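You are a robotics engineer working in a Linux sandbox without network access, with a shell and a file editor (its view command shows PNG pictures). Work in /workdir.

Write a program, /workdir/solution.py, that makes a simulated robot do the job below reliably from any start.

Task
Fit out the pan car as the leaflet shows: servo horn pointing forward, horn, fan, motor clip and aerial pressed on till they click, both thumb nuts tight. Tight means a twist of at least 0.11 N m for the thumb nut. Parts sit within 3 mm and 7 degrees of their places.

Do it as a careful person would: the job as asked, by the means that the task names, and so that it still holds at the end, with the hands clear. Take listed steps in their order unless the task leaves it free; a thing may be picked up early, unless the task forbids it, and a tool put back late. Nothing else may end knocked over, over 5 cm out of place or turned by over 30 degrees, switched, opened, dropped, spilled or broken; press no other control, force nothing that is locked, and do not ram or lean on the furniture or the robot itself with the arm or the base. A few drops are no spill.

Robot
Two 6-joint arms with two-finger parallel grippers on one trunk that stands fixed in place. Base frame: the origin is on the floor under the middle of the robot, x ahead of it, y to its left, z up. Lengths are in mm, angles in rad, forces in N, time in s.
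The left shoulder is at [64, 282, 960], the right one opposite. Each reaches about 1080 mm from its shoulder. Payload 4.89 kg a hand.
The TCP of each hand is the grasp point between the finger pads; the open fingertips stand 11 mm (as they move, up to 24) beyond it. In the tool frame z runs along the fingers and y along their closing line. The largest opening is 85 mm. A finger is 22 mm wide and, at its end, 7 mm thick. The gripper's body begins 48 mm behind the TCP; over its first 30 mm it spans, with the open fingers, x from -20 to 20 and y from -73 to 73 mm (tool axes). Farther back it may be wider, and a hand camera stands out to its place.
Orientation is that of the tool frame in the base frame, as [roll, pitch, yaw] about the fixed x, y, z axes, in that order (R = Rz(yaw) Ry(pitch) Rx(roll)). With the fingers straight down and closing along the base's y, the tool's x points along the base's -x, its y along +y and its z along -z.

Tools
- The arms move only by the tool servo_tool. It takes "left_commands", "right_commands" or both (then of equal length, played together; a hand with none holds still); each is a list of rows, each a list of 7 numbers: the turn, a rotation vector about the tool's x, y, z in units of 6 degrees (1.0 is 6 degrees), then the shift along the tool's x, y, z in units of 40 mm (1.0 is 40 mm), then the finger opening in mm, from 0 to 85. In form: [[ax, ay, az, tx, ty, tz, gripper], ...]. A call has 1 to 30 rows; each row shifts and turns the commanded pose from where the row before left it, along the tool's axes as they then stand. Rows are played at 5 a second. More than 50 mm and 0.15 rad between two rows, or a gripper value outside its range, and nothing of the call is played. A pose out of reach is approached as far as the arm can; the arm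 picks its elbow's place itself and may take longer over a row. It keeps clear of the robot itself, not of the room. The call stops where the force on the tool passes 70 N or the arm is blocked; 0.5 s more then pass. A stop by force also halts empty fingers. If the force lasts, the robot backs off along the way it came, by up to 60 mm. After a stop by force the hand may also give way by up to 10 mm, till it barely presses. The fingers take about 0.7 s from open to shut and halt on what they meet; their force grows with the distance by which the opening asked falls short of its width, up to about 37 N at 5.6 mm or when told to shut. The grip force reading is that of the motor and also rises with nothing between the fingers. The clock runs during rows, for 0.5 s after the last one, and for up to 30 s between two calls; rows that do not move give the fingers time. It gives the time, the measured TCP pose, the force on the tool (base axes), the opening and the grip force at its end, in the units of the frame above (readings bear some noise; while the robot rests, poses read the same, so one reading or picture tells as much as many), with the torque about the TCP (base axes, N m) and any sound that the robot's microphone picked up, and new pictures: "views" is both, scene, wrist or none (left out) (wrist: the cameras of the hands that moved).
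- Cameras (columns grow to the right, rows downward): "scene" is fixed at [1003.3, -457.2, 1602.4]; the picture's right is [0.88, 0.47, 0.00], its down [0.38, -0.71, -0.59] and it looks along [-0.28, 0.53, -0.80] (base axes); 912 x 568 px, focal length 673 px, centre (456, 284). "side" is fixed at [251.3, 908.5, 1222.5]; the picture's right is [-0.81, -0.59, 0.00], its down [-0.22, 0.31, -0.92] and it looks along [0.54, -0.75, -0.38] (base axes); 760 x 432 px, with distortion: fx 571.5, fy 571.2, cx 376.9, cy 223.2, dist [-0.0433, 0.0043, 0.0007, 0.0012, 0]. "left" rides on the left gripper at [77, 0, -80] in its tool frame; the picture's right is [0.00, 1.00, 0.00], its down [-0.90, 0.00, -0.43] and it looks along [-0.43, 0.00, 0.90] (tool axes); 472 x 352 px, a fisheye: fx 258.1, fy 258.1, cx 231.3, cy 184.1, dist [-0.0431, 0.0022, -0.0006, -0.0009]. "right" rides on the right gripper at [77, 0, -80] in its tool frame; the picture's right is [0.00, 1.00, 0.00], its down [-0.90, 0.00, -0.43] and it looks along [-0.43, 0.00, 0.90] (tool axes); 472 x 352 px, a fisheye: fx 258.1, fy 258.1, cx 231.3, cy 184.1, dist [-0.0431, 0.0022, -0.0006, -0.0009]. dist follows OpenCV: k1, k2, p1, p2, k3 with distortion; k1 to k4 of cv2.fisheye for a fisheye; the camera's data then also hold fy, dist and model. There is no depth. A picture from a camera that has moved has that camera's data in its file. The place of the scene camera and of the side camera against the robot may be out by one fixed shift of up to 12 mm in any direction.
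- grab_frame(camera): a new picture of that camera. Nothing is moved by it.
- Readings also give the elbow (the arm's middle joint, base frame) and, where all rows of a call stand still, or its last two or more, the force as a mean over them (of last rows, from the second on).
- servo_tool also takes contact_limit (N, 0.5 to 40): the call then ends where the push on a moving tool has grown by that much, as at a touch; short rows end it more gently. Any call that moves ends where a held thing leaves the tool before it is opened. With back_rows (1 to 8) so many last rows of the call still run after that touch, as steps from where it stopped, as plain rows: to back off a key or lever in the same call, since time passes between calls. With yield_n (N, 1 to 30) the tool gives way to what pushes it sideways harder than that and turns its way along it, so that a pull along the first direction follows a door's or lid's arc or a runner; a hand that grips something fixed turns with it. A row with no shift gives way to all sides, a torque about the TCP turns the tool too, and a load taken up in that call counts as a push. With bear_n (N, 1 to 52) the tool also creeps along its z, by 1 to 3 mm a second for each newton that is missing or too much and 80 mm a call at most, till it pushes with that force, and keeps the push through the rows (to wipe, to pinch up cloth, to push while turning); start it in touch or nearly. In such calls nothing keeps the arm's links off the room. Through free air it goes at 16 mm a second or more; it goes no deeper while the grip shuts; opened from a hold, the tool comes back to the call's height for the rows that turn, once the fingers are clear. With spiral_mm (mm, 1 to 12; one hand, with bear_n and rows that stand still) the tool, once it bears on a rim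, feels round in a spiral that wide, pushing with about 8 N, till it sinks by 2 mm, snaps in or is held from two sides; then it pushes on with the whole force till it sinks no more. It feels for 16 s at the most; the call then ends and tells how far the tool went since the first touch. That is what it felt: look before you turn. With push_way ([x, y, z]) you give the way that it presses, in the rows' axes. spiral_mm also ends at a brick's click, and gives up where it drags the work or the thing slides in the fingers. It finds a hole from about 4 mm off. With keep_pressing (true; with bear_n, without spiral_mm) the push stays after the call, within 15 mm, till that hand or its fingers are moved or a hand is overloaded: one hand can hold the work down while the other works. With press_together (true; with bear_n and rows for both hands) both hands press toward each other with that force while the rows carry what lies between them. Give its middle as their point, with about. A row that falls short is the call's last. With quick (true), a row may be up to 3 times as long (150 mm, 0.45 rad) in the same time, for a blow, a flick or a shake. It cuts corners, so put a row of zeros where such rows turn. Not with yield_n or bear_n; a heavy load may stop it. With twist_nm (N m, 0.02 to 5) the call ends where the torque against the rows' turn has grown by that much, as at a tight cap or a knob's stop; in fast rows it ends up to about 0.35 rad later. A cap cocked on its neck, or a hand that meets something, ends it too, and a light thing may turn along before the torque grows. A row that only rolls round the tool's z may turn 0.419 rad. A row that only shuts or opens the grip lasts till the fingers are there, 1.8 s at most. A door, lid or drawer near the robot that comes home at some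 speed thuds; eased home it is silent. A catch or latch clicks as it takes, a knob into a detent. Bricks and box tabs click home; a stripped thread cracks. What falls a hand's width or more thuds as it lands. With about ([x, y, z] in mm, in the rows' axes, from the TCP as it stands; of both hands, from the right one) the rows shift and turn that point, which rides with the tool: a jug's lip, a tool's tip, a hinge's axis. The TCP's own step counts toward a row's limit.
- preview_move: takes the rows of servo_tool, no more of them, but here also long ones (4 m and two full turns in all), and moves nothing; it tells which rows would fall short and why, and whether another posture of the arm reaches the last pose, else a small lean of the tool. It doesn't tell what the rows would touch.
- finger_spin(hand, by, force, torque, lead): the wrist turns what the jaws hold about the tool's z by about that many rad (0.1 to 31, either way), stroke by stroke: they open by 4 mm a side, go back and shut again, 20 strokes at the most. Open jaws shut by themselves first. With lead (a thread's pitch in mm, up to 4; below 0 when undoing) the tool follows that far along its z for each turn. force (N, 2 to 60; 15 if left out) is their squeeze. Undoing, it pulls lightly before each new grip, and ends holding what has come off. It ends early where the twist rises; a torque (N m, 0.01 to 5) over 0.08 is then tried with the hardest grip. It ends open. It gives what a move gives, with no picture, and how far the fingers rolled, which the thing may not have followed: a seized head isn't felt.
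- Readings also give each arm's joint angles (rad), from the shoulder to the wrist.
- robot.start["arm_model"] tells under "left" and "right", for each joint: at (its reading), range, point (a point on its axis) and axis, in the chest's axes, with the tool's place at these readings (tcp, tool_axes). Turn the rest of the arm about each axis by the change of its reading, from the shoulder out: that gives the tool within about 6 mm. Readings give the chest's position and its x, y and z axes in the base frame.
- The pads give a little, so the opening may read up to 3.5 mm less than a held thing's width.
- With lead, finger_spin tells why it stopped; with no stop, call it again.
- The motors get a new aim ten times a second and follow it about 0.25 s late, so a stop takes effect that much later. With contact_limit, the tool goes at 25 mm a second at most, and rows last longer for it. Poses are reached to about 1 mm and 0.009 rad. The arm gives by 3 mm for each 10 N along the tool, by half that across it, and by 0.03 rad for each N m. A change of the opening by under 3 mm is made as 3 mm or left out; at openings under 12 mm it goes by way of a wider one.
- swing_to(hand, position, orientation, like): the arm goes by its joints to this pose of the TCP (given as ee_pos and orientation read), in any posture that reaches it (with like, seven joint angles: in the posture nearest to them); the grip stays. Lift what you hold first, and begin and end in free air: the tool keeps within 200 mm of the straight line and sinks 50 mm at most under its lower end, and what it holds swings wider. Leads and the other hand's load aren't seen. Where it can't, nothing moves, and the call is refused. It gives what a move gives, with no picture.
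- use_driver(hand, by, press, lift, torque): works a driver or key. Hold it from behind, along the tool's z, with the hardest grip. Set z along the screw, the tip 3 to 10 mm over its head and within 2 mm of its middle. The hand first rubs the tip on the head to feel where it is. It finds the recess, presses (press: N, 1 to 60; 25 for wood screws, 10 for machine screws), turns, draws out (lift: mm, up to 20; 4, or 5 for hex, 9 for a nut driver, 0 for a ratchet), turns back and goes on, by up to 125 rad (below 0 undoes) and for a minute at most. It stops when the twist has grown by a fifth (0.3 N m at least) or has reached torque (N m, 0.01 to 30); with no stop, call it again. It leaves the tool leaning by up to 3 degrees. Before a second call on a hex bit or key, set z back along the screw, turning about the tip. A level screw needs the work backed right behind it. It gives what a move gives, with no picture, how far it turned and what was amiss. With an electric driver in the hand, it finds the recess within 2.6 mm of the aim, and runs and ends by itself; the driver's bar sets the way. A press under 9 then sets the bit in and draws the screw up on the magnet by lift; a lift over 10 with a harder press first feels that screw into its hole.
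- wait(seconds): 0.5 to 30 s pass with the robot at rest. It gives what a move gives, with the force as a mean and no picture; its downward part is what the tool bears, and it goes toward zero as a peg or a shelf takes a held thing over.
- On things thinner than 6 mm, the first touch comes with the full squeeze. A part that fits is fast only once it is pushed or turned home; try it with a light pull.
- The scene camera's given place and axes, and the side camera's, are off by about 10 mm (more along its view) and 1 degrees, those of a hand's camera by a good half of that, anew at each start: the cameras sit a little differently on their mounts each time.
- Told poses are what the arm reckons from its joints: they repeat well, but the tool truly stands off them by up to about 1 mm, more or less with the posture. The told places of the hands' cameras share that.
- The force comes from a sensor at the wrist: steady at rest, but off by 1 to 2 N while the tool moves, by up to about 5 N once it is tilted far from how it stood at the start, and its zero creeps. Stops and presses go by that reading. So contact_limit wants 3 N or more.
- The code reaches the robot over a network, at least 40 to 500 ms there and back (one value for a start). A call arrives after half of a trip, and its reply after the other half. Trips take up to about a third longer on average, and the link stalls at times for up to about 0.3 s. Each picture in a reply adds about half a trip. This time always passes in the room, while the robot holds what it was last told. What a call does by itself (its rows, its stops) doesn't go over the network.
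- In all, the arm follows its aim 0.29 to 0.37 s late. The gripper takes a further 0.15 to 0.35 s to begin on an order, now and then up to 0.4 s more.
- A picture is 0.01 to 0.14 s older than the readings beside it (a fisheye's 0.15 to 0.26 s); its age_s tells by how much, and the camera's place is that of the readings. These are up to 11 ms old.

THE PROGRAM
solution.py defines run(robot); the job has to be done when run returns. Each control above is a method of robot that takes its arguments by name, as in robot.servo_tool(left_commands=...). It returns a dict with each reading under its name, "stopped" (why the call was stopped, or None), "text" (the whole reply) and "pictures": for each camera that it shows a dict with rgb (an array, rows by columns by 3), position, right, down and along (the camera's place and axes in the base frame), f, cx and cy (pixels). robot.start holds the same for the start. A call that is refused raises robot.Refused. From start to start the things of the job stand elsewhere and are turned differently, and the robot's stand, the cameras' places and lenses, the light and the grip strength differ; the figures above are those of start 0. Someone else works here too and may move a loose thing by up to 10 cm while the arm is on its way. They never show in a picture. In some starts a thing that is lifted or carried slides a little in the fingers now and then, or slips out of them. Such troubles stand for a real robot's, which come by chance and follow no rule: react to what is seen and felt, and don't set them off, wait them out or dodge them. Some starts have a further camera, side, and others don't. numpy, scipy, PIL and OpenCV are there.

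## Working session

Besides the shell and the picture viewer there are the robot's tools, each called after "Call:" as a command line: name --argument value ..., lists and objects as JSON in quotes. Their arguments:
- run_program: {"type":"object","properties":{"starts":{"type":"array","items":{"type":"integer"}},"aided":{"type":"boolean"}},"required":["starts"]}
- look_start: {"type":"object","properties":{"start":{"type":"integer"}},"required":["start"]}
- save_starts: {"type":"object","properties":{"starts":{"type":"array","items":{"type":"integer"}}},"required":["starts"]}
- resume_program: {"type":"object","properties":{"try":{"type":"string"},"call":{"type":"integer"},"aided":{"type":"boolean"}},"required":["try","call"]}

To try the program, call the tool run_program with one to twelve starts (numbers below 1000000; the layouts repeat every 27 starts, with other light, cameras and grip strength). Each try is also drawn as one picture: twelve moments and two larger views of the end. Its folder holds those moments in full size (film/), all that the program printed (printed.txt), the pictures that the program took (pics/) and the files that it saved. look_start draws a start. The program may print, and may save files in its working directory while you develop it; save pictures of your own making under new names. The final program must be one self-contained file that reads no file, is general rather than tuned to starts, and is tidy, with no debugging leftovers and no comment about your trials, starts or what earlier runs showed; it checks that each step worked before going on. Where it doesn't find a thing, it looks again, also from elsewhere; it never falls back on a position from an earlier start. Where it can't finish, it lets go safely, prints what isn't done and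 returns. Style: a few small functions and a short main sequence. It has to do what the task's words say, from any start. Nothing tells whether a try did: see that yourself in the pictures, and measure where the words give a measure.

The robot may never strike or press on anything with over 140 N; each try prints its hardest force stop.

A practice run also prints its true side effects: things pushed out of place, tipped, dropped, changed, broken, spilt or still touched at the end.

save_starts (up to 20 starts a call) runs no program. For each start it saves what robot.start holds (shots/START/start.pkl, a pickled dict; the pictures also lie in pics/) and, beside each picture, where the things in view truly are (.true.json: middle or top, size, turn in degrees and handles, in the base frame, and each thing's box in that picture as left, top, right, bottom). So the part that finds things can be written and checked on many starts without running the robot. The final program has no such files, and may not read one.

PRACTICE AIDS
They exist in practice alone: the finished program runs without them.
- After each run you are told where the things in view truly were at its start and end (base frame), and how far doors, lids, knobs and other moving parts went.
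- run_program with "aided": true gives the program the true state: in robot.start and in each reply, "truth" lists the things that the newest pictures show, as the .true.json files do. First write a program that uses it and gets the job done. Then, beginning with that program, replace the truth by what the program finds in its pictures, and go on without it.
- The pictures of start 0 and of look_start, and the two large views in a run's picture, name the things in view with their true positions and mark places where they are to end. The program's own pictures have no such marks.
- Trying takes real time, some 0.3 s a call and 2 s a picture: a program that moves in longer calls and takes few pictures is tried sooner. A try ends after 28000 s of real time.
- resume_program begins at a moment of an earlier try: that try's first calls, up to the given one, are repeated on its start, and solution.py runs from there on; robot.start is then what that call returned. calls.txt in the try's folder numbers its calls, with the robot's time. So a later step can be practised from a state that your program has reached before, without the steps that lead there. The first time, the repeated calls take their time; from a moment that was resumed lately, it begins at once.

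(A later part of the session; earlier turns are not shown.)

```bash
cd /workdir; cat src/a_geometry.py src/b_models.py
```

```text
"""Fits out the pan car, step by step as its leaflet shows.

Every thing is described by a few solids. The hand cameras find the things by colour and then
measure them by fitting the solids' edges to the pictures. Lengths are in mm, angles in degrees,
poses are 4 x 4 matrices.
"""
import itertools
from contextlib import suppress
from dataclasses import dataclass, field
from functools import lru_cache
from operator import itemgetter

import cv2
import numpy as np
from scipy.spatial.transform import Rotation

TABLE = 740.0
DECK = 8.8
first = itemgetter(0)


class Trouble(Exception):
    """A step did not go as it should."""


# ---------------------------------------------------------------- poses and solids

def frame(place, axes):
    T = np.eye(4)
    T[:3, :3], T[:3, 3] = axes, place
    return T


def shift(x=0.0, y=0.0, z=0.0):
    return frame((x, y, z), np.eye(3))


def turn(x=0.0, y=0.0, z=0.0):
    return frame(0, Rotation.from_rotvec(np.radians([x, y, z])).as_matrix())


def spin_of(T):
    return np.degrees(Rotation.from_matrix(T[:3, :3]).as_rotvec())


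def inverse(T):
    return frame(-T[:3, 3] @ T[:3, :3], T[:3, :3].T)


def apply(T, points):
    return np.asarray(points) @ T[:3, :3].T + T[:3, 3]


def unit(v):
    return v / (np.linalg.norm(v, axis=-1, keepdims=True) + 1e-12)


def heading(T):
    return np.degrees(np.arctan2(T[1, 0] - T[0, 1], T[0, 0] + T[1, 1]))


def gap(A, B):
    """Distance and angle between two poses."""
    return np.linalg.norm(A[:3, 3] - B[:3, 3]), np.linalg.norm(spin_of(inverse(A) @ B))


def prism(outline, low, high, colour='grey', along='z'):
    """A solid as its two end rings; the outline gives the two other coordinates in their order."""
    outline = np.asarray(outline, float)
    return np.array([np.insert(outline, 'xyz'.index(along), end, axis=1) for end in (low, high)]), colour


def circle(r, a=0.0, b=0.0, sides=24):
    t = np.arange(sides) * 2 * np.pi / sides
    return np.c_[a + r * np.cos(t), b + r * np.sin(t)]


def oblong(half_a, half_b, a=0.0, b=0.0):
    return np.array([(1, 1), (-1, 1), (-1, -1), (1, -1)]) * (half_a, half_b) + (a, b)


def mirrored(half):
    return list(half) + [(a, -b) for a, b in half[::-1]]


def mark(outline, z, colour='black'):
    """A label or hole on a level face."""
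    return prism(outline, z, z, colour)


class Shape:
    """A union of solids: knows its edges and what it hides."""

    def __init__(self, solids, spacing=1.5):
        self.solids = solids
        self.corners = np.concatenate([rings.reshape(-1, 3) for rings, _ in solids])
        self.low, self.high = self.corners.min(0), self.corners.max(0)
        self.middle = (self.low + self.high) / 2
        planes, edges, count, self.colours = [], [], 0, []
        for rings, colour in solids:
            n = rings.shape[1]
            area = unit(np.cross(rings[0], np.roll(rings[0], -1, 0)).sum(0))
            sides = unit(np.cross(np.roll(rings[0], -1, 0) - rings[0], area))
            rise = rings[1, 0] - rings[0, 0]
            up = unit(rise) if rise.any() else np.array([0, 0, 1.0])
            for i in range(n):
                a, b = count + i, count + (i + 1) % n
                edges.append((a + n, b + n, up, sides[i] if rise.any() else up, colour))
                if rise.any():
                    edges += [(a, b, -up, sides[i], colour), (a, a + n, sides[i - 1], sides[i], colour)]
            if rise.any():
                normals, on = np.r_[sides, [-up, up]], np.r_[rings[0], rings[:, 0]]
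                planes.append(np.c_[normals, (normals * on).sum(1)])
                self.colours.append(colour)
            count += 2 * n
        self.planes = np.concatenate(planes).astype(np.float32)
        self.starts = np.cumsum([0] + [len(p) for p in planes[:-1]])
        if spacing:
            self.sample_edges(edges, spacing)

    def sample_edges(self, edges, spacing):
        a, b, n1, n2, colours = (np.array(column) for column in zip(*edges))
        counts = np.ceil(np.linalg.norm(self.corners[b] - self.corners[a], axis=1) / spacing).astype(int)
        share = np.concatenate([(np.arange(c) + 0.5) / c for c in counts])[:, None]
        a, b, n1, n2, colours = (np.repeat(v, counts, axis=0) for v in (a, b, n1, n2, colours))
        points = self.corners[a] * (1 - share) + self.corners[b] * share
        cosine = (n1 * n2).sum(1)
        alike = colours[:, None] == np.array(self.colours)
        filled = sum((self.holds(points + 0.3 * (i * n1 + j * n2)) & alike).any(1).astype(int)
                     for i in (-1, 1) for j in (-1, 1))
        painted = (cosine > 0.9999) & (n1[:, 2] > 0.9999)
        keep = painted | np.where(cosine < 0.8, (filled != 2) & (filled != 4), ~self.holds(points + 0.3 * n1).any(1))
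        self.ends, self.share = (a[keep], b[keep]), share[keep]
        self.points, self.tangents = points[keep], unit(self.corners[b] - self.corners[a])[keep]
        self.faces, self.sharp = (n1[keep], n2[keep]), (painted | (cosine < 0.8))[keep]

    def holds(self, points):
        outside = points.astype(np.float32) @ self.planes[:, :3].T - self.planes[:, 3]
        return np.maximum.reduceat(outside, self.starts, axis=1) < 0

    def hides(self, eye, points, margin=-0.25):
        """Whether the shape, grown by margin, lies between the eye and each point (in its own frame)."""
        room = self.planes[:, 3] + margin - self.planes[:, :3] @ eye.astype(np.float32)
        speed = (points - eye).astype(np.float32) @ self.planes[:, :3].T + np.float32(1e-7)
        t = room / speed
        enter = np.maximum.reduceat(np.where(speed < 0, t, 0), self.starts, axis=1)
        leave = np.minimum.reduceat(np.where(speed > 0, t, 1), self.starts, axis=1)
        return (enter < leave).any(1)

    def outline_from(self, eye):
        """Indices of the edge points that show from the eye (in the shape's frame)."""
        one, two = ((normals * (eye - self.points)).sum(1) > 0 for normals in self.faces)
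        shown = np.flatnonzero((one | two) & (self.sharp | (one != two)))
        return shown[~self.hides(eye, self.points[shown])]


def lying(shape, R):
    """The pose in which the shape, turned by R, lies on the table's plane, centred on the origin."""
    corners = apply(R, shape.corners)
    x, y, _ = (corners.min(0) + corners.max(0)) / 2
    return shift(-x, -y, -corners[:, 2].min()) @ R

# ---------------------------------------------------------------- the things of the job

def transponder():
    return [prism(oblong(8.9, 10.8), 0, 13.6, 'red'), mark(oblong(7.2, 3.7), 13.6, 'white')]


def servo():
    body = oblong(9.8, 19.8)
    return [prism(body, 0, 15.5, 'purple'), prism(body, 15.5, 24.5), prism(body, 24.5, 32.6, 'purple'),
            prism(oblong(8.9, 27), 25.2, 27, 'purple'), prism(circle(8.3, 0, -10), 32.6, 37.6, 'purple'),
            prism(circle(2.3, 0, -10, 12), 37.6, 43, 'brass')]


def horn():
    return [prism(circle(7), 0, 9.2, 'white'), prism(mirrored([(4, 5.6), (24, 3.5)]), 0, 4.4, 'white'),
            mark(circle(2.8, sides=12), 9.2), prism(circle(2, 19.8, sides=8), 7.4, 9)]


def controller():
    return ([prism(oblong(18.6, 15.8), 0, 15, 'blue'), prism(oblong(17, 15), 15, 19.6, 'blue')]
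            + [prism(circle(1.2, x, y, 8), 19.6, 23.4) for x, y in oblong(11.6, 11.6)])


def receiver():
    return [prism(oblong(17.8, 11.8), 0, 15.8, 'white')] + [
        mark(oblong(2.9, 1.1, x, y), 15.8) for x in (-13.5, 13.5) for y in (-6, -2, 2, 6)]


def fan():
    return ([prism(oblong(15, 15), 0, 10, 'black'), mark(circle(13), 10), mark(circle(4.5, sides=12), 10, 'white')]
            + [mark(circle(2.1, x, y, 8), 10) for x, y in oblong(11.6, 11.6)])


def motor():
    can = circle(17.6, 0, 17.7, 32)
    return [prism(can, 17, 25.5, 'black', 'y'), prism(can, -20, 17, 'grey', 'y'), prism(can, -25.5, -20, 'purple', 'y'),
            prism(circle(10.3, 0, 17.7), -38.4, -31.8, 'black', 'y')]


def clip():
    arc = circle(1)[1:12]
    inner, outer = (np.r_[[(r, 0)], r * arc + (0, 1.8), [(-r, 0)]] for r in (18.7, 23.3))
    return [prism([inner[i], outer[i], outer[i + 1], inner[i + 1]], -6.8, 6.8, 'red', 'y') for i in range(12)]


def battery():
    return [prism(oblong(23.2, 47.7), 0, 25, 'yellow'), mark(oblong(16.8, 40.4), 25)]


def strap():
    return ([prism(oblong(7.9, 67.8), 0, 3.2, 'orange'), prism(oblong(7.9, 46.3), 3.2, 10, 'orange')]
            + [mark(circle(3.2, 0, y, 12), 3.2, 'carbon') for y in (-60, 60)])


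def nut():
    return [prism(circle(9.2), 3, 13, 'brass'), prism(circle(5.6), 0.1, 3, 'brass'),
            prism(circle(3, sides=12), 0, 0.1, 'black'), mark(circle(3, sides=12), 13)]


def foam():
    outline = mirrored([(-12.9, 64.8), (-0.8, 65.7), (11.9, 57.3), (21.6, 38), (24.8, 14.5)])
    return [prism(outline, 0, 17.6, 'carbon')] + [mark(circle(3.7, 0, y, 12), 17.6, 'hole') for y in (-30, 30)]


def brace():
    return ([prism(mirrored([(8.9, 36), (6, 39.7), (-6, 39.7), (-8.9, 36)]), 0, 8.6, 'green')]
            + [mark(circle(r, 0, y, 12), 8.6) for r, y in ((3.6, -30), (4.5, -14), (4.5, 0), (4.5, 14), (3.6, 30))])


def aerial():
    return [prism(circle(7.5), 0, 13, 'pink'), prism(circle(1.8, sides=12), 13, 78, 'pink'),
            prism(circle(2.2, sides=12), 78, 85, 'black')]


def pocket(x, y, half_x, half_y, floor, rim):
    return ([prism(oblong(0.1, half_y, x + s * half_x, y), floor, rim, 'black') for s in (-1, 1)]
            + [prism(oblong(half_x, 0.1, x, y + s * half_y), floor, rim, 'black') for s in (-1, 1)])


def chassis():
    """x is forward, y to the car's left, z up from the table."""
    plate = [(-166.5, 28.5), (-160.3, 39.7), (-149, 41.3), (-79.1, 42.4), (-69.7, 56.4), (-52.5, 67.9), (-29.3, 67.8),
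             (-19.6, 58.2), (50, 57.5), (92, 35.9), (125.7, 35), (136.2, 44), (167.2, 43.8), (173.3, 30)]
    solids = [mark(mirrored(plate), DECK, 'carbon'), prism(oblong(13.5, 17, 113.4), DECK, 18.8, 'black'),
              prism(circle(7.1, 23.5, 4), DECK, 9.5, 'black'), prism(circle(2.3, 23.5, 4, 12), 9.5, 22.7, 'black'),
              prism(circle(25, -145.6, 27.8), -38.1, -32, 'cream', 'y'),
              prism(circle(2.9, -145.6, 27.8, 12), -62, 62, 'black', 'y'),
              prism(oblong(11.7, 1.5, -108.5, 28.6), DECK, 36, 'blue'),
              prism(oblong(11.7, 1.3, -108.5, -29.3), DECK, 21.7, 'blue')]
    solids += pocket(-40.5, 0, 26.3, 51, DECK, 17) + pocket(23.5, 37.5, 21, 15.1, DECK, 14)
    solids += pocket(23.5, -34.5, 22, 19.2, DECK, 14.8) + pocket(71.5, 9.9, 13.1, 23.2, DECK, 20.5)
    solids += pocket(113.4, 0, 12, 14, 18.8, 23.7)
    for s in (-1, 1):
        solids += [prism(circle(4.7, -40.5, s * 60, 16), DECK, 34.2, 'blue'),
                   prism(circle(2.3, -40.5, s * 60, 12), 34.2, 46),
                   prism(circle(2.7, 155.5, s * 30, 12), DECK, 58, 'black'),
                   prism(circle(27.8, -145.6, 27.8, 32), s * 62, s * 96.2, 'black', 'y'),
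                   prism(circle(27.8, 112.5, 27.8, 32), s * 72, s * 94, 'black', 'y'),
                   prism([(97, s * 18), (126, s * 18), (118.6, s * 65.3), (106, s * 65.3)], 13, 13.5, 'black'),
                   prism(oblong(2.6, 5.3, -108.5 + s * 20.7, 18.5), DECK, 26.7, 'blue'),
                   prism(oblong(2.6, 3.8, -108.5 + s * 20.7, -18.1), DECK, 26.7, 'blue')]
        solids += [mark(circle(2.6, x, s * y, 8), DECK, 'grey') for x, y in ((-160.6, 24.2), (-88.6, 34), (-74.6, 30.1))]
    return solids


def leaflet():
    return [prism(oblong(6, 215, 12 * i + 4), 0, 20 * i + 20) for i in range(13)]


def shell():
    return [prism(oblong(210, 98), 0, 72, 'red'), prism(oblong(130, 55), 72, 110, 'red')]


def wooden_rest():
    return [prism(oblong(26, 26), 0, 22, 'wood')]


def fingertip(opening):
    """How far the fingertips stand beyond the TCP."""
    return np.sqrt(57.5 ** 2 - (opening / 2 - 5.5) ** 2) - 33


def gripper(opening):
    """The fingers and their links, in the tool frame."""
    def link(y, z, radius, to_y, to_z):
        ends = np.r_[circle(radius, y, z, 16), circle(radius, to_y, to_z, 16)]
        return cv2.convexHull(np.float32(ends))[:, 0]

    y, z = opening / 2, fingertip(opening)
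    pad = [(10.8, z - 37.2), (10.8, z - 3), (8, z - 0.1), (-8, z - 0.1), (-10.8, z - 3), (-10.8, z - 37.2)]
    solids = []
    for s in (-1, 1):
        solids += [prism(pad, s * (y + 0.2), s * (y + 1.8), 'black', 'y'), prism(pad, s * (y + 1.8), s * (y + 7), 'grey', 'y'),
                   prism(link(s * (y + 8.5), z - 44.3, 6.2, s * 13.2, -77), -10.8, 10.8, 'black', 'x'),
                   prism(link(s * (y + 25.7), z - 51.4, 6, s * (45 + 0.42 * y), -84), -11.8, 11.8, 'black', 'x')]
    return solids


def lattice(boxes, spacing):
    """Points on the skin of boxes, each given by its x, y and z ranges and mirrored in y."""
    points = []
    for box in boxes:
        steps = [np.linspace(a, b, int(np.ceil((b - a) / spacing)) + 1) for a, b in box]
        grid = np.array(list(itertools.product(*steps)))
        points += [grid[(grid[..., None] == box).any((1, 2))]]
    return np.concatenate(points + [p * (1, -1, 1) for p in points]).astype(np.float32)


@lru_cache(None)
def hand_points(least, most):
    """Points on the fingers, and on the rest of the hand, as it works between two openings."""
    y, wide, z = least / 2, min(most, 85) / 2, fingertip(least)
    fingers = [((-8, 8), (y, wide + 7), (z - 1, z)), ((-11, 11), (y, wide + 7), (z - 10, z - 3)),
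               ((-11, 11), (wide + 10, wide + 11), (z - 22, z - 12))]
    bulk = [((-8, 8), (y + 4, wide + 7), (z - 38, z - 24)), ((-14, 14), (y, wide + 28), (z - 60, z - 41)),
            ((-18, 18), (8, 46 + 0.5 * wide), (-84, -48)), ((-42, 42), (8, 38), (-290, -80)),
            ((62, 100), (8, 44), (-110, -84)), ((-70, -44), (8, 24), (-135, -86))]
    return lattice(fingers, 4), lattice(bulk, 16)


@dataclass
class Grasp:
    """The tool's pose and the pinched point in a part's frame, the width between the pads, and how poor a hold that is."""
    pose: np.ndarray
    centre: tuple
    width: float
    cost: float


ALONG_X, ALONG_Y, ALONG_Z = turn(z=90), turn(), turn(x=90)
MAKESHIFT = 1.5


def pinch(closing, width, centre, deepest=13, cost=0.0, leans=range(-60, 61, 10)):
    """The grasps that close on a part in one direction, with the centre inside the pads."""
    grasps = []
    for flip, lean, depth, aside in itertools.product((0, 180), leans, (1, 2.5, 4, 6, 9, 13), (-6, 0, 6)):
        if depth <= deepest and (lean or not aside):
            pose = shift(*centre) @ closing @ turn(z=flip) @ turn(y=180 + lean) @ shift(aside, 0, depth - fingertip(width))
            grasps.append(Grasp(pose, centre, width, cost + 1 / (1 + depth) + abs(aside) / 40))
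    return grasps


def gape(width, skew):
    """The opening that takes in a bar lying at an angle to the pads."""
    return (width + 22 * np.sin(np.radians(abs(skew)))) / np.cos(np.radians(skew))


@dataclass(eq=False)
class Part:
    """A part: its seat on the car, how deep it goes in, how it can be held and how it is fastened.

    stances are the turns in which it can lie on the table, the usual one first; only a shaken part is
    expected in the others. blanks are the places where it was looked for in vain.
    """
    name: str
    shape: Shape
    seat: tuple
    entry: float
    symmetry: int
    grasps: list
    fastening: str = ''
    stances: tuple = ((0, 0),)
    fuss: float = 6.0
    soft: bool = False
    pose: np.ndarray = None
    blanks: list = field(default_factory=list)
    shaken: bool = False
    fast: bool = False
    fitted: bool = False

    @property
    def proud(self):
        """How far above its seat it may come to rest before it is fastened."""
        return 6.3 if self.fastening == 'screw' else 3.0

    @property
    def loose(self):
        return bool(self.fastening) and not self.fast

    def middle(self):
        return apply(self.pose, self.shape.middle)

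    def height(self, T):
        """How far it is above the table at T."""
        return apply(T, self.shape.corners)[:, 2].min() - TABLE

    def fall(self, T):
        self.pose, self.shaken = shift(z=-self.height(T)) @ T, True

    def squashed(self, width):
        """Its shape between fingers that are width apart."""
        centre, scale = self.grasps[0].centre, (width / self.grasps[0].width, 1, 1)
        return Shape([((rings - centre) * scale + centre, colour) for rings, colour in self.shape.solids], 2)

    def twins(self, T):
        """The poses in which the part looks as it does at T."""
        return np.array([T @ turn(z=360 * i / self.symmetry) for i in range(self.symmetry)])

    def is_round(self, T):
        return self.symmetry > 4 and abs(T[2, 2]) > 0.9

    def credit(self, places):
        """How far a sighting at each place deserves to be believed."""
        return 0.75 ** sum(np.linalg.norm(places - blank, axis=-1) < 20 for blank in self.blanks)

    def rests(self, step, tumbled=False):
        """Its poses on the table, step degrees apart."""
        poses = []
        for stance in self.stances[:None if tumbled else 1]:
            rest = lying(self.shape, turn(*stance))
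            poses += [turn(z=yaw) @ rest for yaw in np.arange(0, 360 / (self.symmetry if abs(rest[2, 2]) > 0.9 else 1), step)]
        return poses


def parts_list():
    """The parts in the leaflet's order."""
    def righting(closing, width, centre):
        return pinch(closing, width, centre, deepest=4, cost=MAKESHIFT, leans=range(-135, 136, 90))

    def block(z, x, y, height):
        return sum((pinch(closing, width, (0, 0, z)) + righting(closing, width, (0, 0, height / 2))
                    for closing, width in ((ALONG_X, x), (ALONG_Y, y))), [])

    def bar(z, width, reach):
        return sum((pinch(ALONG_X, width, (0, y, z), cost=0.6 * abs(y) / reach) for y in (-reach, 0, reach)), [])

    def thumb_nut(side, y):
        grasps = pinch(ALONG_X, 18.4, (0, 0, 8), deepest=6) + righting(ALONG_X, 18.4, (0, 0, 8))
        return Part(f'{side} thumb nut', Shape(nut(), 1), (-40.5, y, 38), 8.6, 24, grasps, 'screw', box[:3], fuss=1e3)

    box = ((0, 0), (180, 0), (90, 0), (0, 90))
    return [
        Part('transponder', Shape(transponder()), (113.4, 0, 20.5), 4, 2, block(9, 17.8, 21.6, 13.6), '', box),
        Part('servo', Shape(servo()), (71.5, 9.9, DECK), 12, 1, bar(24, 19.6, 12) + righting(ALONG_Y, 54, (0, 0, 26)), '',
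             ((0, 0), (0, 90), (0, -90))),
        Part('horn', Shape(horn(), 1), (71.5, 0, 47.4), 6, 1, pinch(ALONG_Y, 14, (0, 0, 6)), 'poke'),
        Part('speed controller', Shape(controller()), (23.5, -34.5, DECK), 6.5, 2, block(11.5, 37.8, 31.6, 18), '', box),
        Part('receiver', Shape(receiver()), (23.5, 37.5, DECK), 5.5, 2, block(11, 35.6, 23.6, 15.8), '', box),
        Part('fan', Shape(fan()), (23.5, -34.5, 29), 4, 4, pinch(ALONG_X, 30, (0, 0, 6)) + righting(ALONG_X, 30, (0, 0, 5)), 'press', box[:3]),
        Part('motor', Shape(motor()), (-108.5, 0, 10.8), 26, 1, bar(16, 35.4, 12) + pinch(ALONG_Y, 64, (0, -6.5, 16), cost=MAKESHIFT)),
        Part('motor clip', Shape(clip()), (-108.5, 18.5, 27), 10, 2,
             pinch(ALONG_Y, 13.6, (0, 0, 23), deepest=2.5) + pinch(ALONG_Z, 4.6, (0, 0, 22.8), deepest=4, cost=MAKESHIFT + 1)
             + pinch(ALONG_X, 46.6, (0, -3, 6.4), cost=MAKESHIFT, leans=range(-120, 121, 30)), 'press', ((0, 0), (90, 0)), shaken=True),
        Part('battery', Shape(battery(), 2), (-40.5, 0, DECK), 8.5, 2, bar(17, 46.6, 25)),
        Part('strap', Shape(strap(), 2), (-40.5, 0, 35), 12, 2, bar(6, 15.8, 36)),
        thumb_nut('left', 60),
        thumb_nut('right', -60),
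        Part('foam bumper', Shape(foam(), 2), (155.5, 0, DECK), 50, 1, pinch(ALONG_X, 37.7, (6, 0, 11)), soft=True),
        Part('brace', Shape(brace()), (155.5, 0, 26.6), 32, 2, bar(5.5, 17.8, 26)),
        Part('aerial', Shape(aerial()), (23.5, 4, 12), 11, 24, pinch(ALONG_X, 3.6, (0, 0, 22), deepest=6) + righting(ALONG_X, 15, (0, 0, 7)),
             'press', ((0, 0), (94, 0)))]
```

```bash
cd /workdir; cat src/c_view.py src/d_find.py src/e_hand.py
```

```text
# ---------------------------------------------------------------- measuring in pictures

def stress_hue(change):
    """Weighs a change of colour a little more than a change of brightness."""
    return 1.3 * change - 0.4 * change.mean(-1, keepdims=True)


class View:
    """A hand camera's picture, with the camera's pose and the posed shapes that stand in its way."""

    def __init__(self, picture, eye, blockers=()):
        self.picture, self.rgb = picture, picture['rgb']
        self.focal, self.centre = np.array([picture['f'], picture['fy']]), np.array([picture['cx'], picture['cy']])
        self.bend = np.r_[picture['dist'][::-1], 1]
        self.eye, self.blockers = eye, list(blockers)
        self.smooth = cv2.GaussianBlur(self.rgb.astype(np.float32), (0, 0), 0.7)
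        dx, dy = (stress_hue(cv2.Sobel(self.smooth, -1, *order, scale=1 / 8)) for order in ((1, 0), (0, 1)))
        tensor = np.dstack([(dx * dx).sum(-1), (dx * dy).sum(-1), (dy * dy).sum(-1)])
        self.tensor = cv2.GaussianBlur(tensor / (4 + 0.06 * self.smooth.mean(-1, keepdims=True)) ** 2, (0, 0), 0.8)

    def project(self, points):
        local = apply(inverse(self.eye), points)
        r = np.hypot(local[..., 0], local[..., 1]) + 1e-9
        angle = np.arctan2(r, local[..., 2])
        return self.centre + self.focal * local[..., :2] * (angle * np.polyval(self.bend, angle ** 2) / r)[..., None]

    def inside(self, pixels, border=5):
        size = np.array(self.rgb.shape[1::-1])
        return (((pixels > border) & (pixels < size - 1 - border)).all(-1)
                & (np.linalg.norm(pixels - self.centre, axis=-1) < 0.52 * size[0] - border))

    def sees(self, points, others=()):
        seen = self.inside(self.project(points))
        for shape, T in self.blockers + list(others):
            back = inverse(T)
            seen[seen] = ~shape.hides(apply(back, self.eye[:3, 3]), apply(back, points[seen]), margin=0.6)
        return seen


def sample(image, pixels):
    return cv2.remap(image, pixels.astype(np.float32), None, cv2.INTER_LINEAR)


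class Edges:
    """The edge points of a posed shape that show in a view."""

    def __init__(self, view, shape, T, others=()):
        index = shape.outline_from(apply(inverse(T), view.eye[:3, 3]))
        index = index[view.sees(apply(T, shape.points[index]), others)]
        if len(index) < 8:
            raise Trouble('too little of it shows')
        self.view, self.points = view, shape.points[index]
        self.pixels = self.at(T)
        self.along = unit(view.project(apply(T, self.points + 0.1 * shape.tangents[index])) - self.pixels)
        self.across = self.along[:, ::-1] * (1, -1)

    def at(self, T):
        return self.view.project(apply(T, self.points))

    def strength(self, pixels):
        """The mean contrast across the edges, for each set of places in the picture."""
        u, v = self.across.T
        square = (sample(self.view.tensor, pixels) * np.c_[u * u, 2 * u * v, v * v].astype(np.float32)).sum(-1)
        return (square / (1 + square)).mean(-1)

    def peaks(self, reach):
        """For each point the offset in pixels of the strong edge near it, and that edge's weight."""
        steps = np.arange(-reach - 0.5, reach + 1, 0.5)
        lines = self.pixels[:, None] + steps[:, None] * self.across[:, None]
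        colours = sum(sample(self.view.smooth, lines + k * self.along[:, None]) for k in (-1.5, 0, 1.5)) / 3
        change = np.linalg.norm(stress_hue(colours[:, 2:] - colours[:, :-2]), axis=-1)
        c, steps = change / (4 + 0.06 * colours.mean((1, 2)))[:, None], steps[2:-2]
        crest = (c[:, 1:-1] >= c[:, :-2]) & (c[:, 1:-1] > c[:, 2:])
        best = (crest * np.minimum(c[:, 1:-1], 3) * np.exp(-(steps / reach) ** 2)).argmax(1)
        before, at, after = (c[np.arange(len(c)), best + k] for k in range(3))
        fine = np.clip(0.25 * (after - before) / np.maximum(2 * at - before - after, 1e-6), -0.25, 0.25)
        return steps[best] + fine, crest.any(1) * at ** 2 / (1 + at ** 2)


def fit(shape, T, view, spread, axes=np.eye(3), others=()):
    """Lays the shape's edges on the picture's; returns the pose and the share of its edges that were met.

    spread tells how far T may be off: along the given axes, then about them.
    """
    pivot, spread = frame(apply(T, shape.middle), axes), np.array(spread, float)

    def posed(x):
        return pivot @ shift(*(x * spread)[:3]) @ turn(*(x * spread)[3:]) @ inverse(pivot) @ T

    def linearise(x):
        edges = Edges(view, shape, posed(x), others)
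        return edges, np.stack([(edges.at(posed(x + 0.01 * d)) - edges.pixels) / 0.01 for d in np.eye(6)])

    x = np.zeros(6)
    for scale in (1.3, 0.4):
        edges, motion = linearise(x)
        steps = scale * np.r_[np.zeros((1, 6)), np.random.default_rng(0).normal(size=(1500, 6))]
        merit = edges.strength(edges.pixels + np.tensordot(steps, motion, 1))
        x = x + steps[np.argmax(merit - 0.001 * ((x + steps) ** 2).sum(1))]
    for reach in (3, 2, 2, 1.5):
        edges, motion = linearise(x)
        slopes, (offsets, weights), step = (motion * edges.across).sum(-1), edges.peaks(reach), np.zeros(6)
        for _ in range(6):
            trust = weights / (1 + (4 * (offsets - step @ slopes) / reach) ** 2)
            step = np.linalg.solve((slopes * trust) @ slopes.T + np.eye(6), (slopes * trust) @ offsets - x)
        x = x + step
    return posed(x), trust.mean()

# ---------------------------------------------------------------- finding things

def tones(rgb):
    """Brightness and two hues, on a scale where exposure and colour cast are mere offsets."""
    mix = np.array([[0.25, 0.25, 0.25], [0.9, -0.9, 0], [0.45, 0.45, -0.9]], np.float32)
    return np.log(np.asarray(rgb, np.float32) + 25) @ mix.T


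PAINTS = {name: tones(rgb) for name, rgb in dict(
    table=(120, 120, 120), grey=(150, 145, 135), white=(205, 202, 202), black=(52, 51, 51), carbon=(82, 78, 74),
    hole=(10, 10, 10),
    red=(190, 55, 52), purple=(108, 62, 138), blue=(12, 68, 108), yellow=(215, 185, 70), brass=(220, 190, 120),
    orange=(210, 112, 58), green=(75, 168, 92), pink=(195, 78, 132), wood=(205, 165, 115), cream=(175, 168, 138)).items()}


def paint(shape, T, eye, project, size):
    """Draws a posed shape as seen from the eye: its tones against the table's, and where it covers."""
    image, cover = np.zeros((*size, 3), np.float32), np.zeros(size, np.uint8)
    faces_eye = (eye - T[:3, 3]) @ T[:3, 2] > shape.high[2]

    def order(solid):
        corners = apply(T, solid[0]).reshape(-1, 3)
        return round(corners[:, 2].max(), 1), not np.ptp(solid[0][..., 2]), -np.linalg.norm(corners.mean(0) - eye)

    for rings, colour in sorted(shape.solids, key=order):
        pixels, flat = np.int32(np.round(16 * project(apply(T, rings)))), (rings[0] == rings[1]).all()
        if faces_eye or not flat:
            outline = [pixels[0] if flat else cv2.convexHull(pixels.reshape(-1, 2))]
            cv2.fillPoly(image, outline, (PAINTS[colour] - PAINTS['table']).tolist(), shift=4)
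            cv2.fillPoly(cover, outline, 1, shift=4)
    return image, cover


def disc(radius):
    return cv2.getStructuringElement(cv2.MORPH_ELLIPSE, (2 * radius + 1,) * 2)


@lru_cache(32)
def open_field(view):
    """The pixels of a view that lie in the picture's circle and off the hand."""
    size = view.rgb.shape[:2]
    field = view.inside(np.dstack(np.meshgrid(np.arange(size[1]), np.arange(size[0]))), 2)
    for shape, T in view.blockers:
        field &= cv2.dilate(paint(shape, T, view.eye[:3, 3], view.project, size)[1], disc(5)) == 0
    return field.astype(np.float32)


def agreement(view, shape, T, ground=None):
    """How well the colours in a view suit the shape at T, against the table or a posed shape as its ground."""
    canvas = view.eye[:3, 3], view.project, view.rgb.shape[:2]
    image, cover = paint(shape, T, *canvas)
    window = cv2.dilate(cover, disc(5)) * open_field(view) > 0
    if not cover[window].any():
        return 0
    behind = paint(*ground, *canvas)[0] if ground else 0 * image
    drawn, seen = cv2.blur(image - behind * cover[..., None], (2, 2))[window], tones(view.smooth[window]) - behind[window]
    drawn, seen = drawn - drawn.mean(0), seen - seen.mean(0)
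    return (drawn * seen).sum() / np.sqrt((drawn ** 2).sum() * ((seen ** 2).sum() + 0.1 * (drawn ** 2).sum()))


@dataclass
class Sighting:
    """A pose, how well it suits a view, and how much of the view's edges it explains."""
    pose: np.ndarray
    score: float = 0.0
    proof: float = 0.0


def settle(view, shape, T, others=(), ground=None):
    """The sighting of a shape that lies close to T: flat on the table, or anyhow on another ground."""
    swing, sightings = min(6, 300 / np.linalg.norm(shape.high - shape.middle)), [Sighting(T)]
    for play in (2.5, 0.8) + (4, 1.5) * bool(ground):
        spread = np.array((play, play, play, 4 * play, 4 * play, swing) if ground else (play, play, 0.01, 0.01, 0.01, swing))
        with suppress(Trouble):
            pose, _ = fit(shape, T, view, spread, others=others)
            pose, met = fit(shape, pose, view, np.minimum(spread, (0.8, 0.8, 1, 3, 3, swing / 3)), others=others)
            score = np.sqrt(met * max(agreement(view, shape, pose, ground), 0) * view.sees(apply(pose, shape.points)).mean())
            sightings.append(Sighting(pose, score, (met - 0.2) * len(Edges(view, shape, pose, others).points)))
    return max(sightings, key=lambda sighting: sighting.score)


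class Chart:
    """Views of a stretch of the table, laid over each other as seen from straight above."""

    def __init__(self, views, low, high, cell):
        self.views, self.low, self.cell = views, np.array(low, float), cell
        self.places = np.dstack(np.meshgrid(*(np.arange(a, b, cell) for a, b in zip(low, high))))
        self.fields, self.layers = [open_field(view) for view in views], {}
        ray = views[0].eye[:3, 3] - (*self.places.mean((0, 1)), TABLE + 10)
        self.slant = ray / ray[2] if len(views) == 1 else np.array([0, 0, 1.0])

    def points(self, height):
        return np.insert(self.places.astype(np.float32), 2, TABLE + height, axis=2)

    def layer(self, height):
        """The mean tones at a height; the steeper and nearer a view, the more it counts."""
        if height not in self.layers:
            points, total, weight = self.points(height), 0, 1e-12
            for view, field in zip(self.views, self.fields):
                pixels, rays, shades = view.project(points), view.eye[:3, 3] - points, tones(view.smooth)
                share = sample(cv2.blur(cv2.erode(field, disc(4)), (9, 9)), pixels) * unit(rays)[..., 2] ** 16
                total = total + share[..., None] * sample(shades - np.median(shades[field > 0], axis=0), pixels)
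                weight = weight + share
            self.layers[height] = np.float32(total / weight[..., None])
        return self.layers[height]

    def best_view(self, shape, T):
        corners = apply(T, shape.corners)
        return max(self.views, key=lambda view: view.sees(corners).mean() / np.linalg.norm(view.eye[:3, 3] - corners.mean(0)))

    def cells(self, points):
        return (points[..., :2] - self.low) / self.cell

    def footprints(self, things, margin):
        cover = np.zeros(self.places.shape[:2], np.uint8)
        for shape, T in things:
            cover |= paint(shape, T, T[:3, 3] + (0, 0, 1e4), self.cells, cover.shape)[1]
        return cv2.dilate(cover, disc(round(margin / self.cell))) > 0

    def likeness(self, shape, T):
        """How well the shape, lying as T has it at the origin, matches each place."""
        corners = apply(T, shape.corners)
        height = 22 if 22 < corners[:, 2].max() < 50 else 10

        def flatten(points):
            return (points[..., :2] - (points[..., 2:] - height) * self.slant[:2]) / self.cell

        half = int(abs(flatten(corners)).max() * 1.1) + 6
        size = 2 * half + 1
        image, cover = paint(shape, T, 1e4 * self.slant, lambda points: 4 * (flatten(points) + half) + 1.5, (4 * size,) * 2)
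        window = np.float32(cv2.dilate(cv2.resize(cover, (size, size)), disc(4 + half // 12)))
        image = cv2.resize(cv2.GaussianBlur(image, (0, 0), 3.6), (size, size))
        image = (image - image[window > 0].mean(0)) * window[..., None]
        layer, energy = self.layer(height), (image ** 2).sum()
        product = sum(cv2.filter2D(layer[..., k], -1, image[..., k]) for k in range(3))
        sums = cv2.filter2D(np.dstack([layer, (layer ** 2).sum(-1)]), -1, window)
        variance = np.maximum(sums[..., 3] - (sums[..., :3] ** 2).sum(-1) / window.sum(), 0)
        return product / np.sqrt(energy * (variance + 0.1 * energy))

    def search(self, shape, poses, allowed=1, least=-1):
        """The few likeliest, clearly different poses of a shape."""
        scores, found = np.array([self.likeness(shape, T) * allowed for T in poses]), []
        for _ in range(5):
            index, *at = np.unravel_index(scores.argmax(), scores.shape)
            place = self.places[tuple(at)]
            found += [(scores.max(), shift(*place, TABLE) @ poses[index])]
            alike = np.array([gap(T, poses[index])[1] < 50 for T in poses])
            scores[alike[:, None, None] & (np.linalg.norm(self.places - place, axis=-1) < 25)] = 0
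        return [T for score, T in found if score >= max(0.75 * found[0][0], least)]

    def bright_edge(self, length, yaws):
        """The pose of the likeliest straight edge with plain table before it and something brighter behind."""
        rise = np.gradient(self.layer(0)[..., 0], axis=1)
        edge = np.tanh(30 * rise) - np.roll(cv2.blur(np.tanh(30 * abs(rise)), (9, 1)), 7, axis=1)
        half, scores = int(length / 2 / self.cell), []
        for yaw in yaws:
            ends = np.int32(np.round(apply(shift(half, half) @ turn(z=yaw), [(0, -half, 0), (0, half, 0)])[:, :2]))
            line = cv2.line(np.zeros((2 * half + 1,) * 2, np.float32), *map(tuple, ends.tolist()), 1)
            scores.append(cv2.filter2D(edge, -1, line, borderType=cv2.BORDER_CONSTANT) * (self.places[..., 0] > 950))
        best, *at = np.unravel_index(np.argmax(scores), np.shape(scores))
        return shift(*self.places[tuple(at)], TABLE) @ turn(z=yaws[best])

# ---------------------------------------------------------------- the hands

DOWN = turn(y=180)
STRETCH = 814
GIVE = 0.5


def raised(T, height):
    return shift(z=height) @ T


def tilt(T):
    """How far the fingers are from pointing straight down."""
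    return np.degrees(np.arccos(np.clip(-T[..., 2, 2], -1, 1)))


@lru_cache(None)
def gripper_shape(opening):
    return Shape(gripper(opening) + [prism(oblong(19, 25), -90, -48)], 0)


class Hand:
    """One arm. Rows build on the commanded pose, so that pose is tracked here."""

    def __init__(self, robot, side):
        self.robot, self.side, self.reply = robot, side, robot.start
        self.sign = 1 if side == 'left' else -1
        self.base = np.add(robot.start['chest position'], robot.start['arm_model'][side]['point'][0])
        self.pose, self.opening, self.clicks, self.calibrated = self.measured(), 85.0, 0, False
        self.load, self.held_shape, self.hold, self.gripped = None, None, None, 0
        camera = robot.start['pictures'][side]
        axes = Rotation.from_matrix(np.c_[camera['right'], camera['down'], camera['along']]).as_matrix()
        self.mount = inverse(self.pose) @ frame(camera['position'], axes)

    def reading(self, name):
        return np.array(self.reply[f'{self.side}_{name}'], float)

    def measured(self):
        return frame(self.reading('ee_pos'), Rotation.from_euler('xyz', self.reading('orientation')).as_matrix())

    def posture(self, T):
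        """For tool poses: the span of the two long links, the last joint's angle and the arm's bearing."""
        wrist = T[..., :3, 3] - 242 * T[..., :3, 2] - self.base
        bearing = (np.arctan2(wrist[..., 1], wrist[..., 0])
                   + self.sign * np.arcsin(134 / np.maximum(np.linalg.norm(wrist[..., :2], axis=-1), 135)))
        side = np.stack([-np.sin(bearing), np.cos(bearing), 0 * bearing], axis=-1)
        link = unit(np.cross(T[..., :3, 2], side))
        roll = np.arctan2(-(T[..., :3, 1] * link).sum(-1), -(T[..., :3, 0] * link).sum(-1))
        return np.linalg.norm(wrist - 100 * link + self.sign * 134 * side, axis=-1), np.degrees(roll), np.degrees(bearing)

    def reaches(self, T):
        span, roll, _ = self.posture(T)
        return (span < STRETCH) & (abs(roll) < 168)

    def drawn_in(self, T):
        """The pose, moved towards the arm's foot as far as is needed to reach it."""
        inward = shift(*unit(self.base[:2] - T[:2, 3]))
        while self.posture(T)[0] > STRETCH + 1:
            T = inward @ T
        return T

    def way(self, start, goal):
        """Poses a row apart, easing in and out, and turning the way that the last joint allows."""
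        def coordinates(T):
            lean = unit(np.cross((0, 0, -1), T[:3, 2])) * tilt(T)
            _, roll, bearing = self.posture(T)
            yaw = heading(turn(*-lean) @ T @ DOWN)
            return np.r_[T[:3, 3], lean, yaw + 360 * round((roll + bearing - yaw) / 360)]

        a, b = coordinates(start), coordinates(goal)
        length = max(np.linalg.norm((b - a)[:3]) / 42, (np.linalg.norm((b - a)[3:6]) + abs(b - a)[6]) / 8)
        pace = np.r_[0.35, np.ones(int(np.ceil(length - 0.7))), 0.35] if length > 0.15 else np.ones(1)
        steps = a + np.cumsum(pace)[:, None] / pace.sum() * (b - a)
        return [self.drawn_in(shift(*c[:3]) @ turn(*c[3:6]) @ turn(z=c[6]) @ DOWN) for c in steps]

    def play(self, poses, look=False, **options):
        """Plays poses as rows; returns whether a touch that was asked for ended them."""
        while poses:
            batch, poses, rows = poses[:30], poses[30:], []
            for T in batch:
                step, self.pose = inverse(self.pose) @ T, T
                rows.append(np.r_[spin_of(step) / 6, step[:3, 3] / 40, self.opening].tolist())
            views = 'wrist' if look and not poses else 'none'
            self.reply = self.robot.servo_tool(**{f'{self.side}_commands': rows}, views=views, **options)
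            DEV.called(self, rows, options)  #D
            self.clicks += 'snap' in self.reply['text']
            stopped = self.reply['stopped']
            if stopped or 'bear_n' in options:
                self.pose = raised(self.pose, (self.measured() - self.pose)[2, 3])
            distance, angle = gap(self.pose, self.measured())
            if distance > 2.5 or angle > 1.5 or 'spiral_mm' in options:
                self.pose = self.measured()
            if self.load and self.width() < self.opening + 0.4:
                self.load.fall(self.pose @ self.hold)
                self.load = None
                raise Trouble('it slipped from the fingers')
            if stopped and 'as much as was asked' not in stopped and 'spiral_mm' not in options:
                raise Trouble(stopped)
            if stopped:
                return True
        return False

    def move(self, *goals, rest=0, look=False, **options):
        poses = [self.pose]
        for goal in goals:
            poses += self.way(poses[-1], goal) if max(gap(poses[-1], goal)) > 0.01 else []
        return self.play(poses[1:] + poses[-1:] * max(rest, 2 * look), look, **options)

    def align(self, goal):
        """Goes to a goal nearby by the readings: pressing and spinning leave the commanded pose unknown."""
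        for _ in range(3):
            self.pose = self.measured()
            self.move(goal, rest=1)
            if gap(goal, self.measured())[0] < 1:
                break

    def bear(self, force, **options):
        """Pushes straight down; the commanded pose then lies deeper by what the arm gave, and is brought back."""
        self.play([self.pose] * 8, bear_n=force, push_way=(-self.pose[2, :3]).tolist(), **options)
        rest, self.pose = self.pose, raised(self.pose, GIVE * force * self.pose[2, 2])
        self.play([rest])

    def spin(self, **how):
        """Turns what lies between the fingers; returns why that stopped early, if it did."""
        self.reply = self.robot.finger_spin(hand=self.side, **how)
        DEV.called(self, [], {'j6': self.reading('joint angles')[-1]})  #D
        self.pose = self.measured()
        return self.reply['stopped'] or ''

    def set_opening(self, opening):
        self.opening = float(np.clip(opening, 0, 85))
        self.play([self.pose] * 3)

    def width(self):
        return float(self.reading('gripper_width'))

    def view(self):
        """What the camera sees from where the hand rests."""
        if self.side not in self.reply.get('pictures', {}):
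            self.move(look=True)
        error = inverse(self.pose) @ self.measured()
        self.pose = self.pose @ shift(*0.4 * error[:3, 3]) @ turn(*0.25 * spin_of(error))
        return View(self.reply['pictures'][self.side], self.pose @ self.mount, [(gripper_shape(round(self.width())), self.pose)])

    def calibrate(self, views):
        """Finds how the camera truly sits, from the open fingers, which stand still in all its pictures."""
        still = dict(views[0].picture, rgb=np.percentile([view.rgb for view in views], 60, axis=0))
        view, fingers, best = View(still, self.mount), Shape(gripper(85), 1), (0, None)
        for offset in itertools.product((-5, 5), repeat=3):
            T = shift(*offset)
            for spread in ((3, 3, 3, 0.2, 0.2, 0.2), (1, 1, 1, 0.5, 0.5, 0.5)):
                T, met = fit(fingers, T, view, spread)
            best = max(best, (met, T), key=first)
        if best[0] < 0.35:
            raise Trouble(f'the {self.side} camera does not show its fingers')
        self.mount, self.calibrated = inverse(best[1]) @ self.mount, True
        for view in views:
            view.eye = view.blockers[0][1] @ self.mount
```

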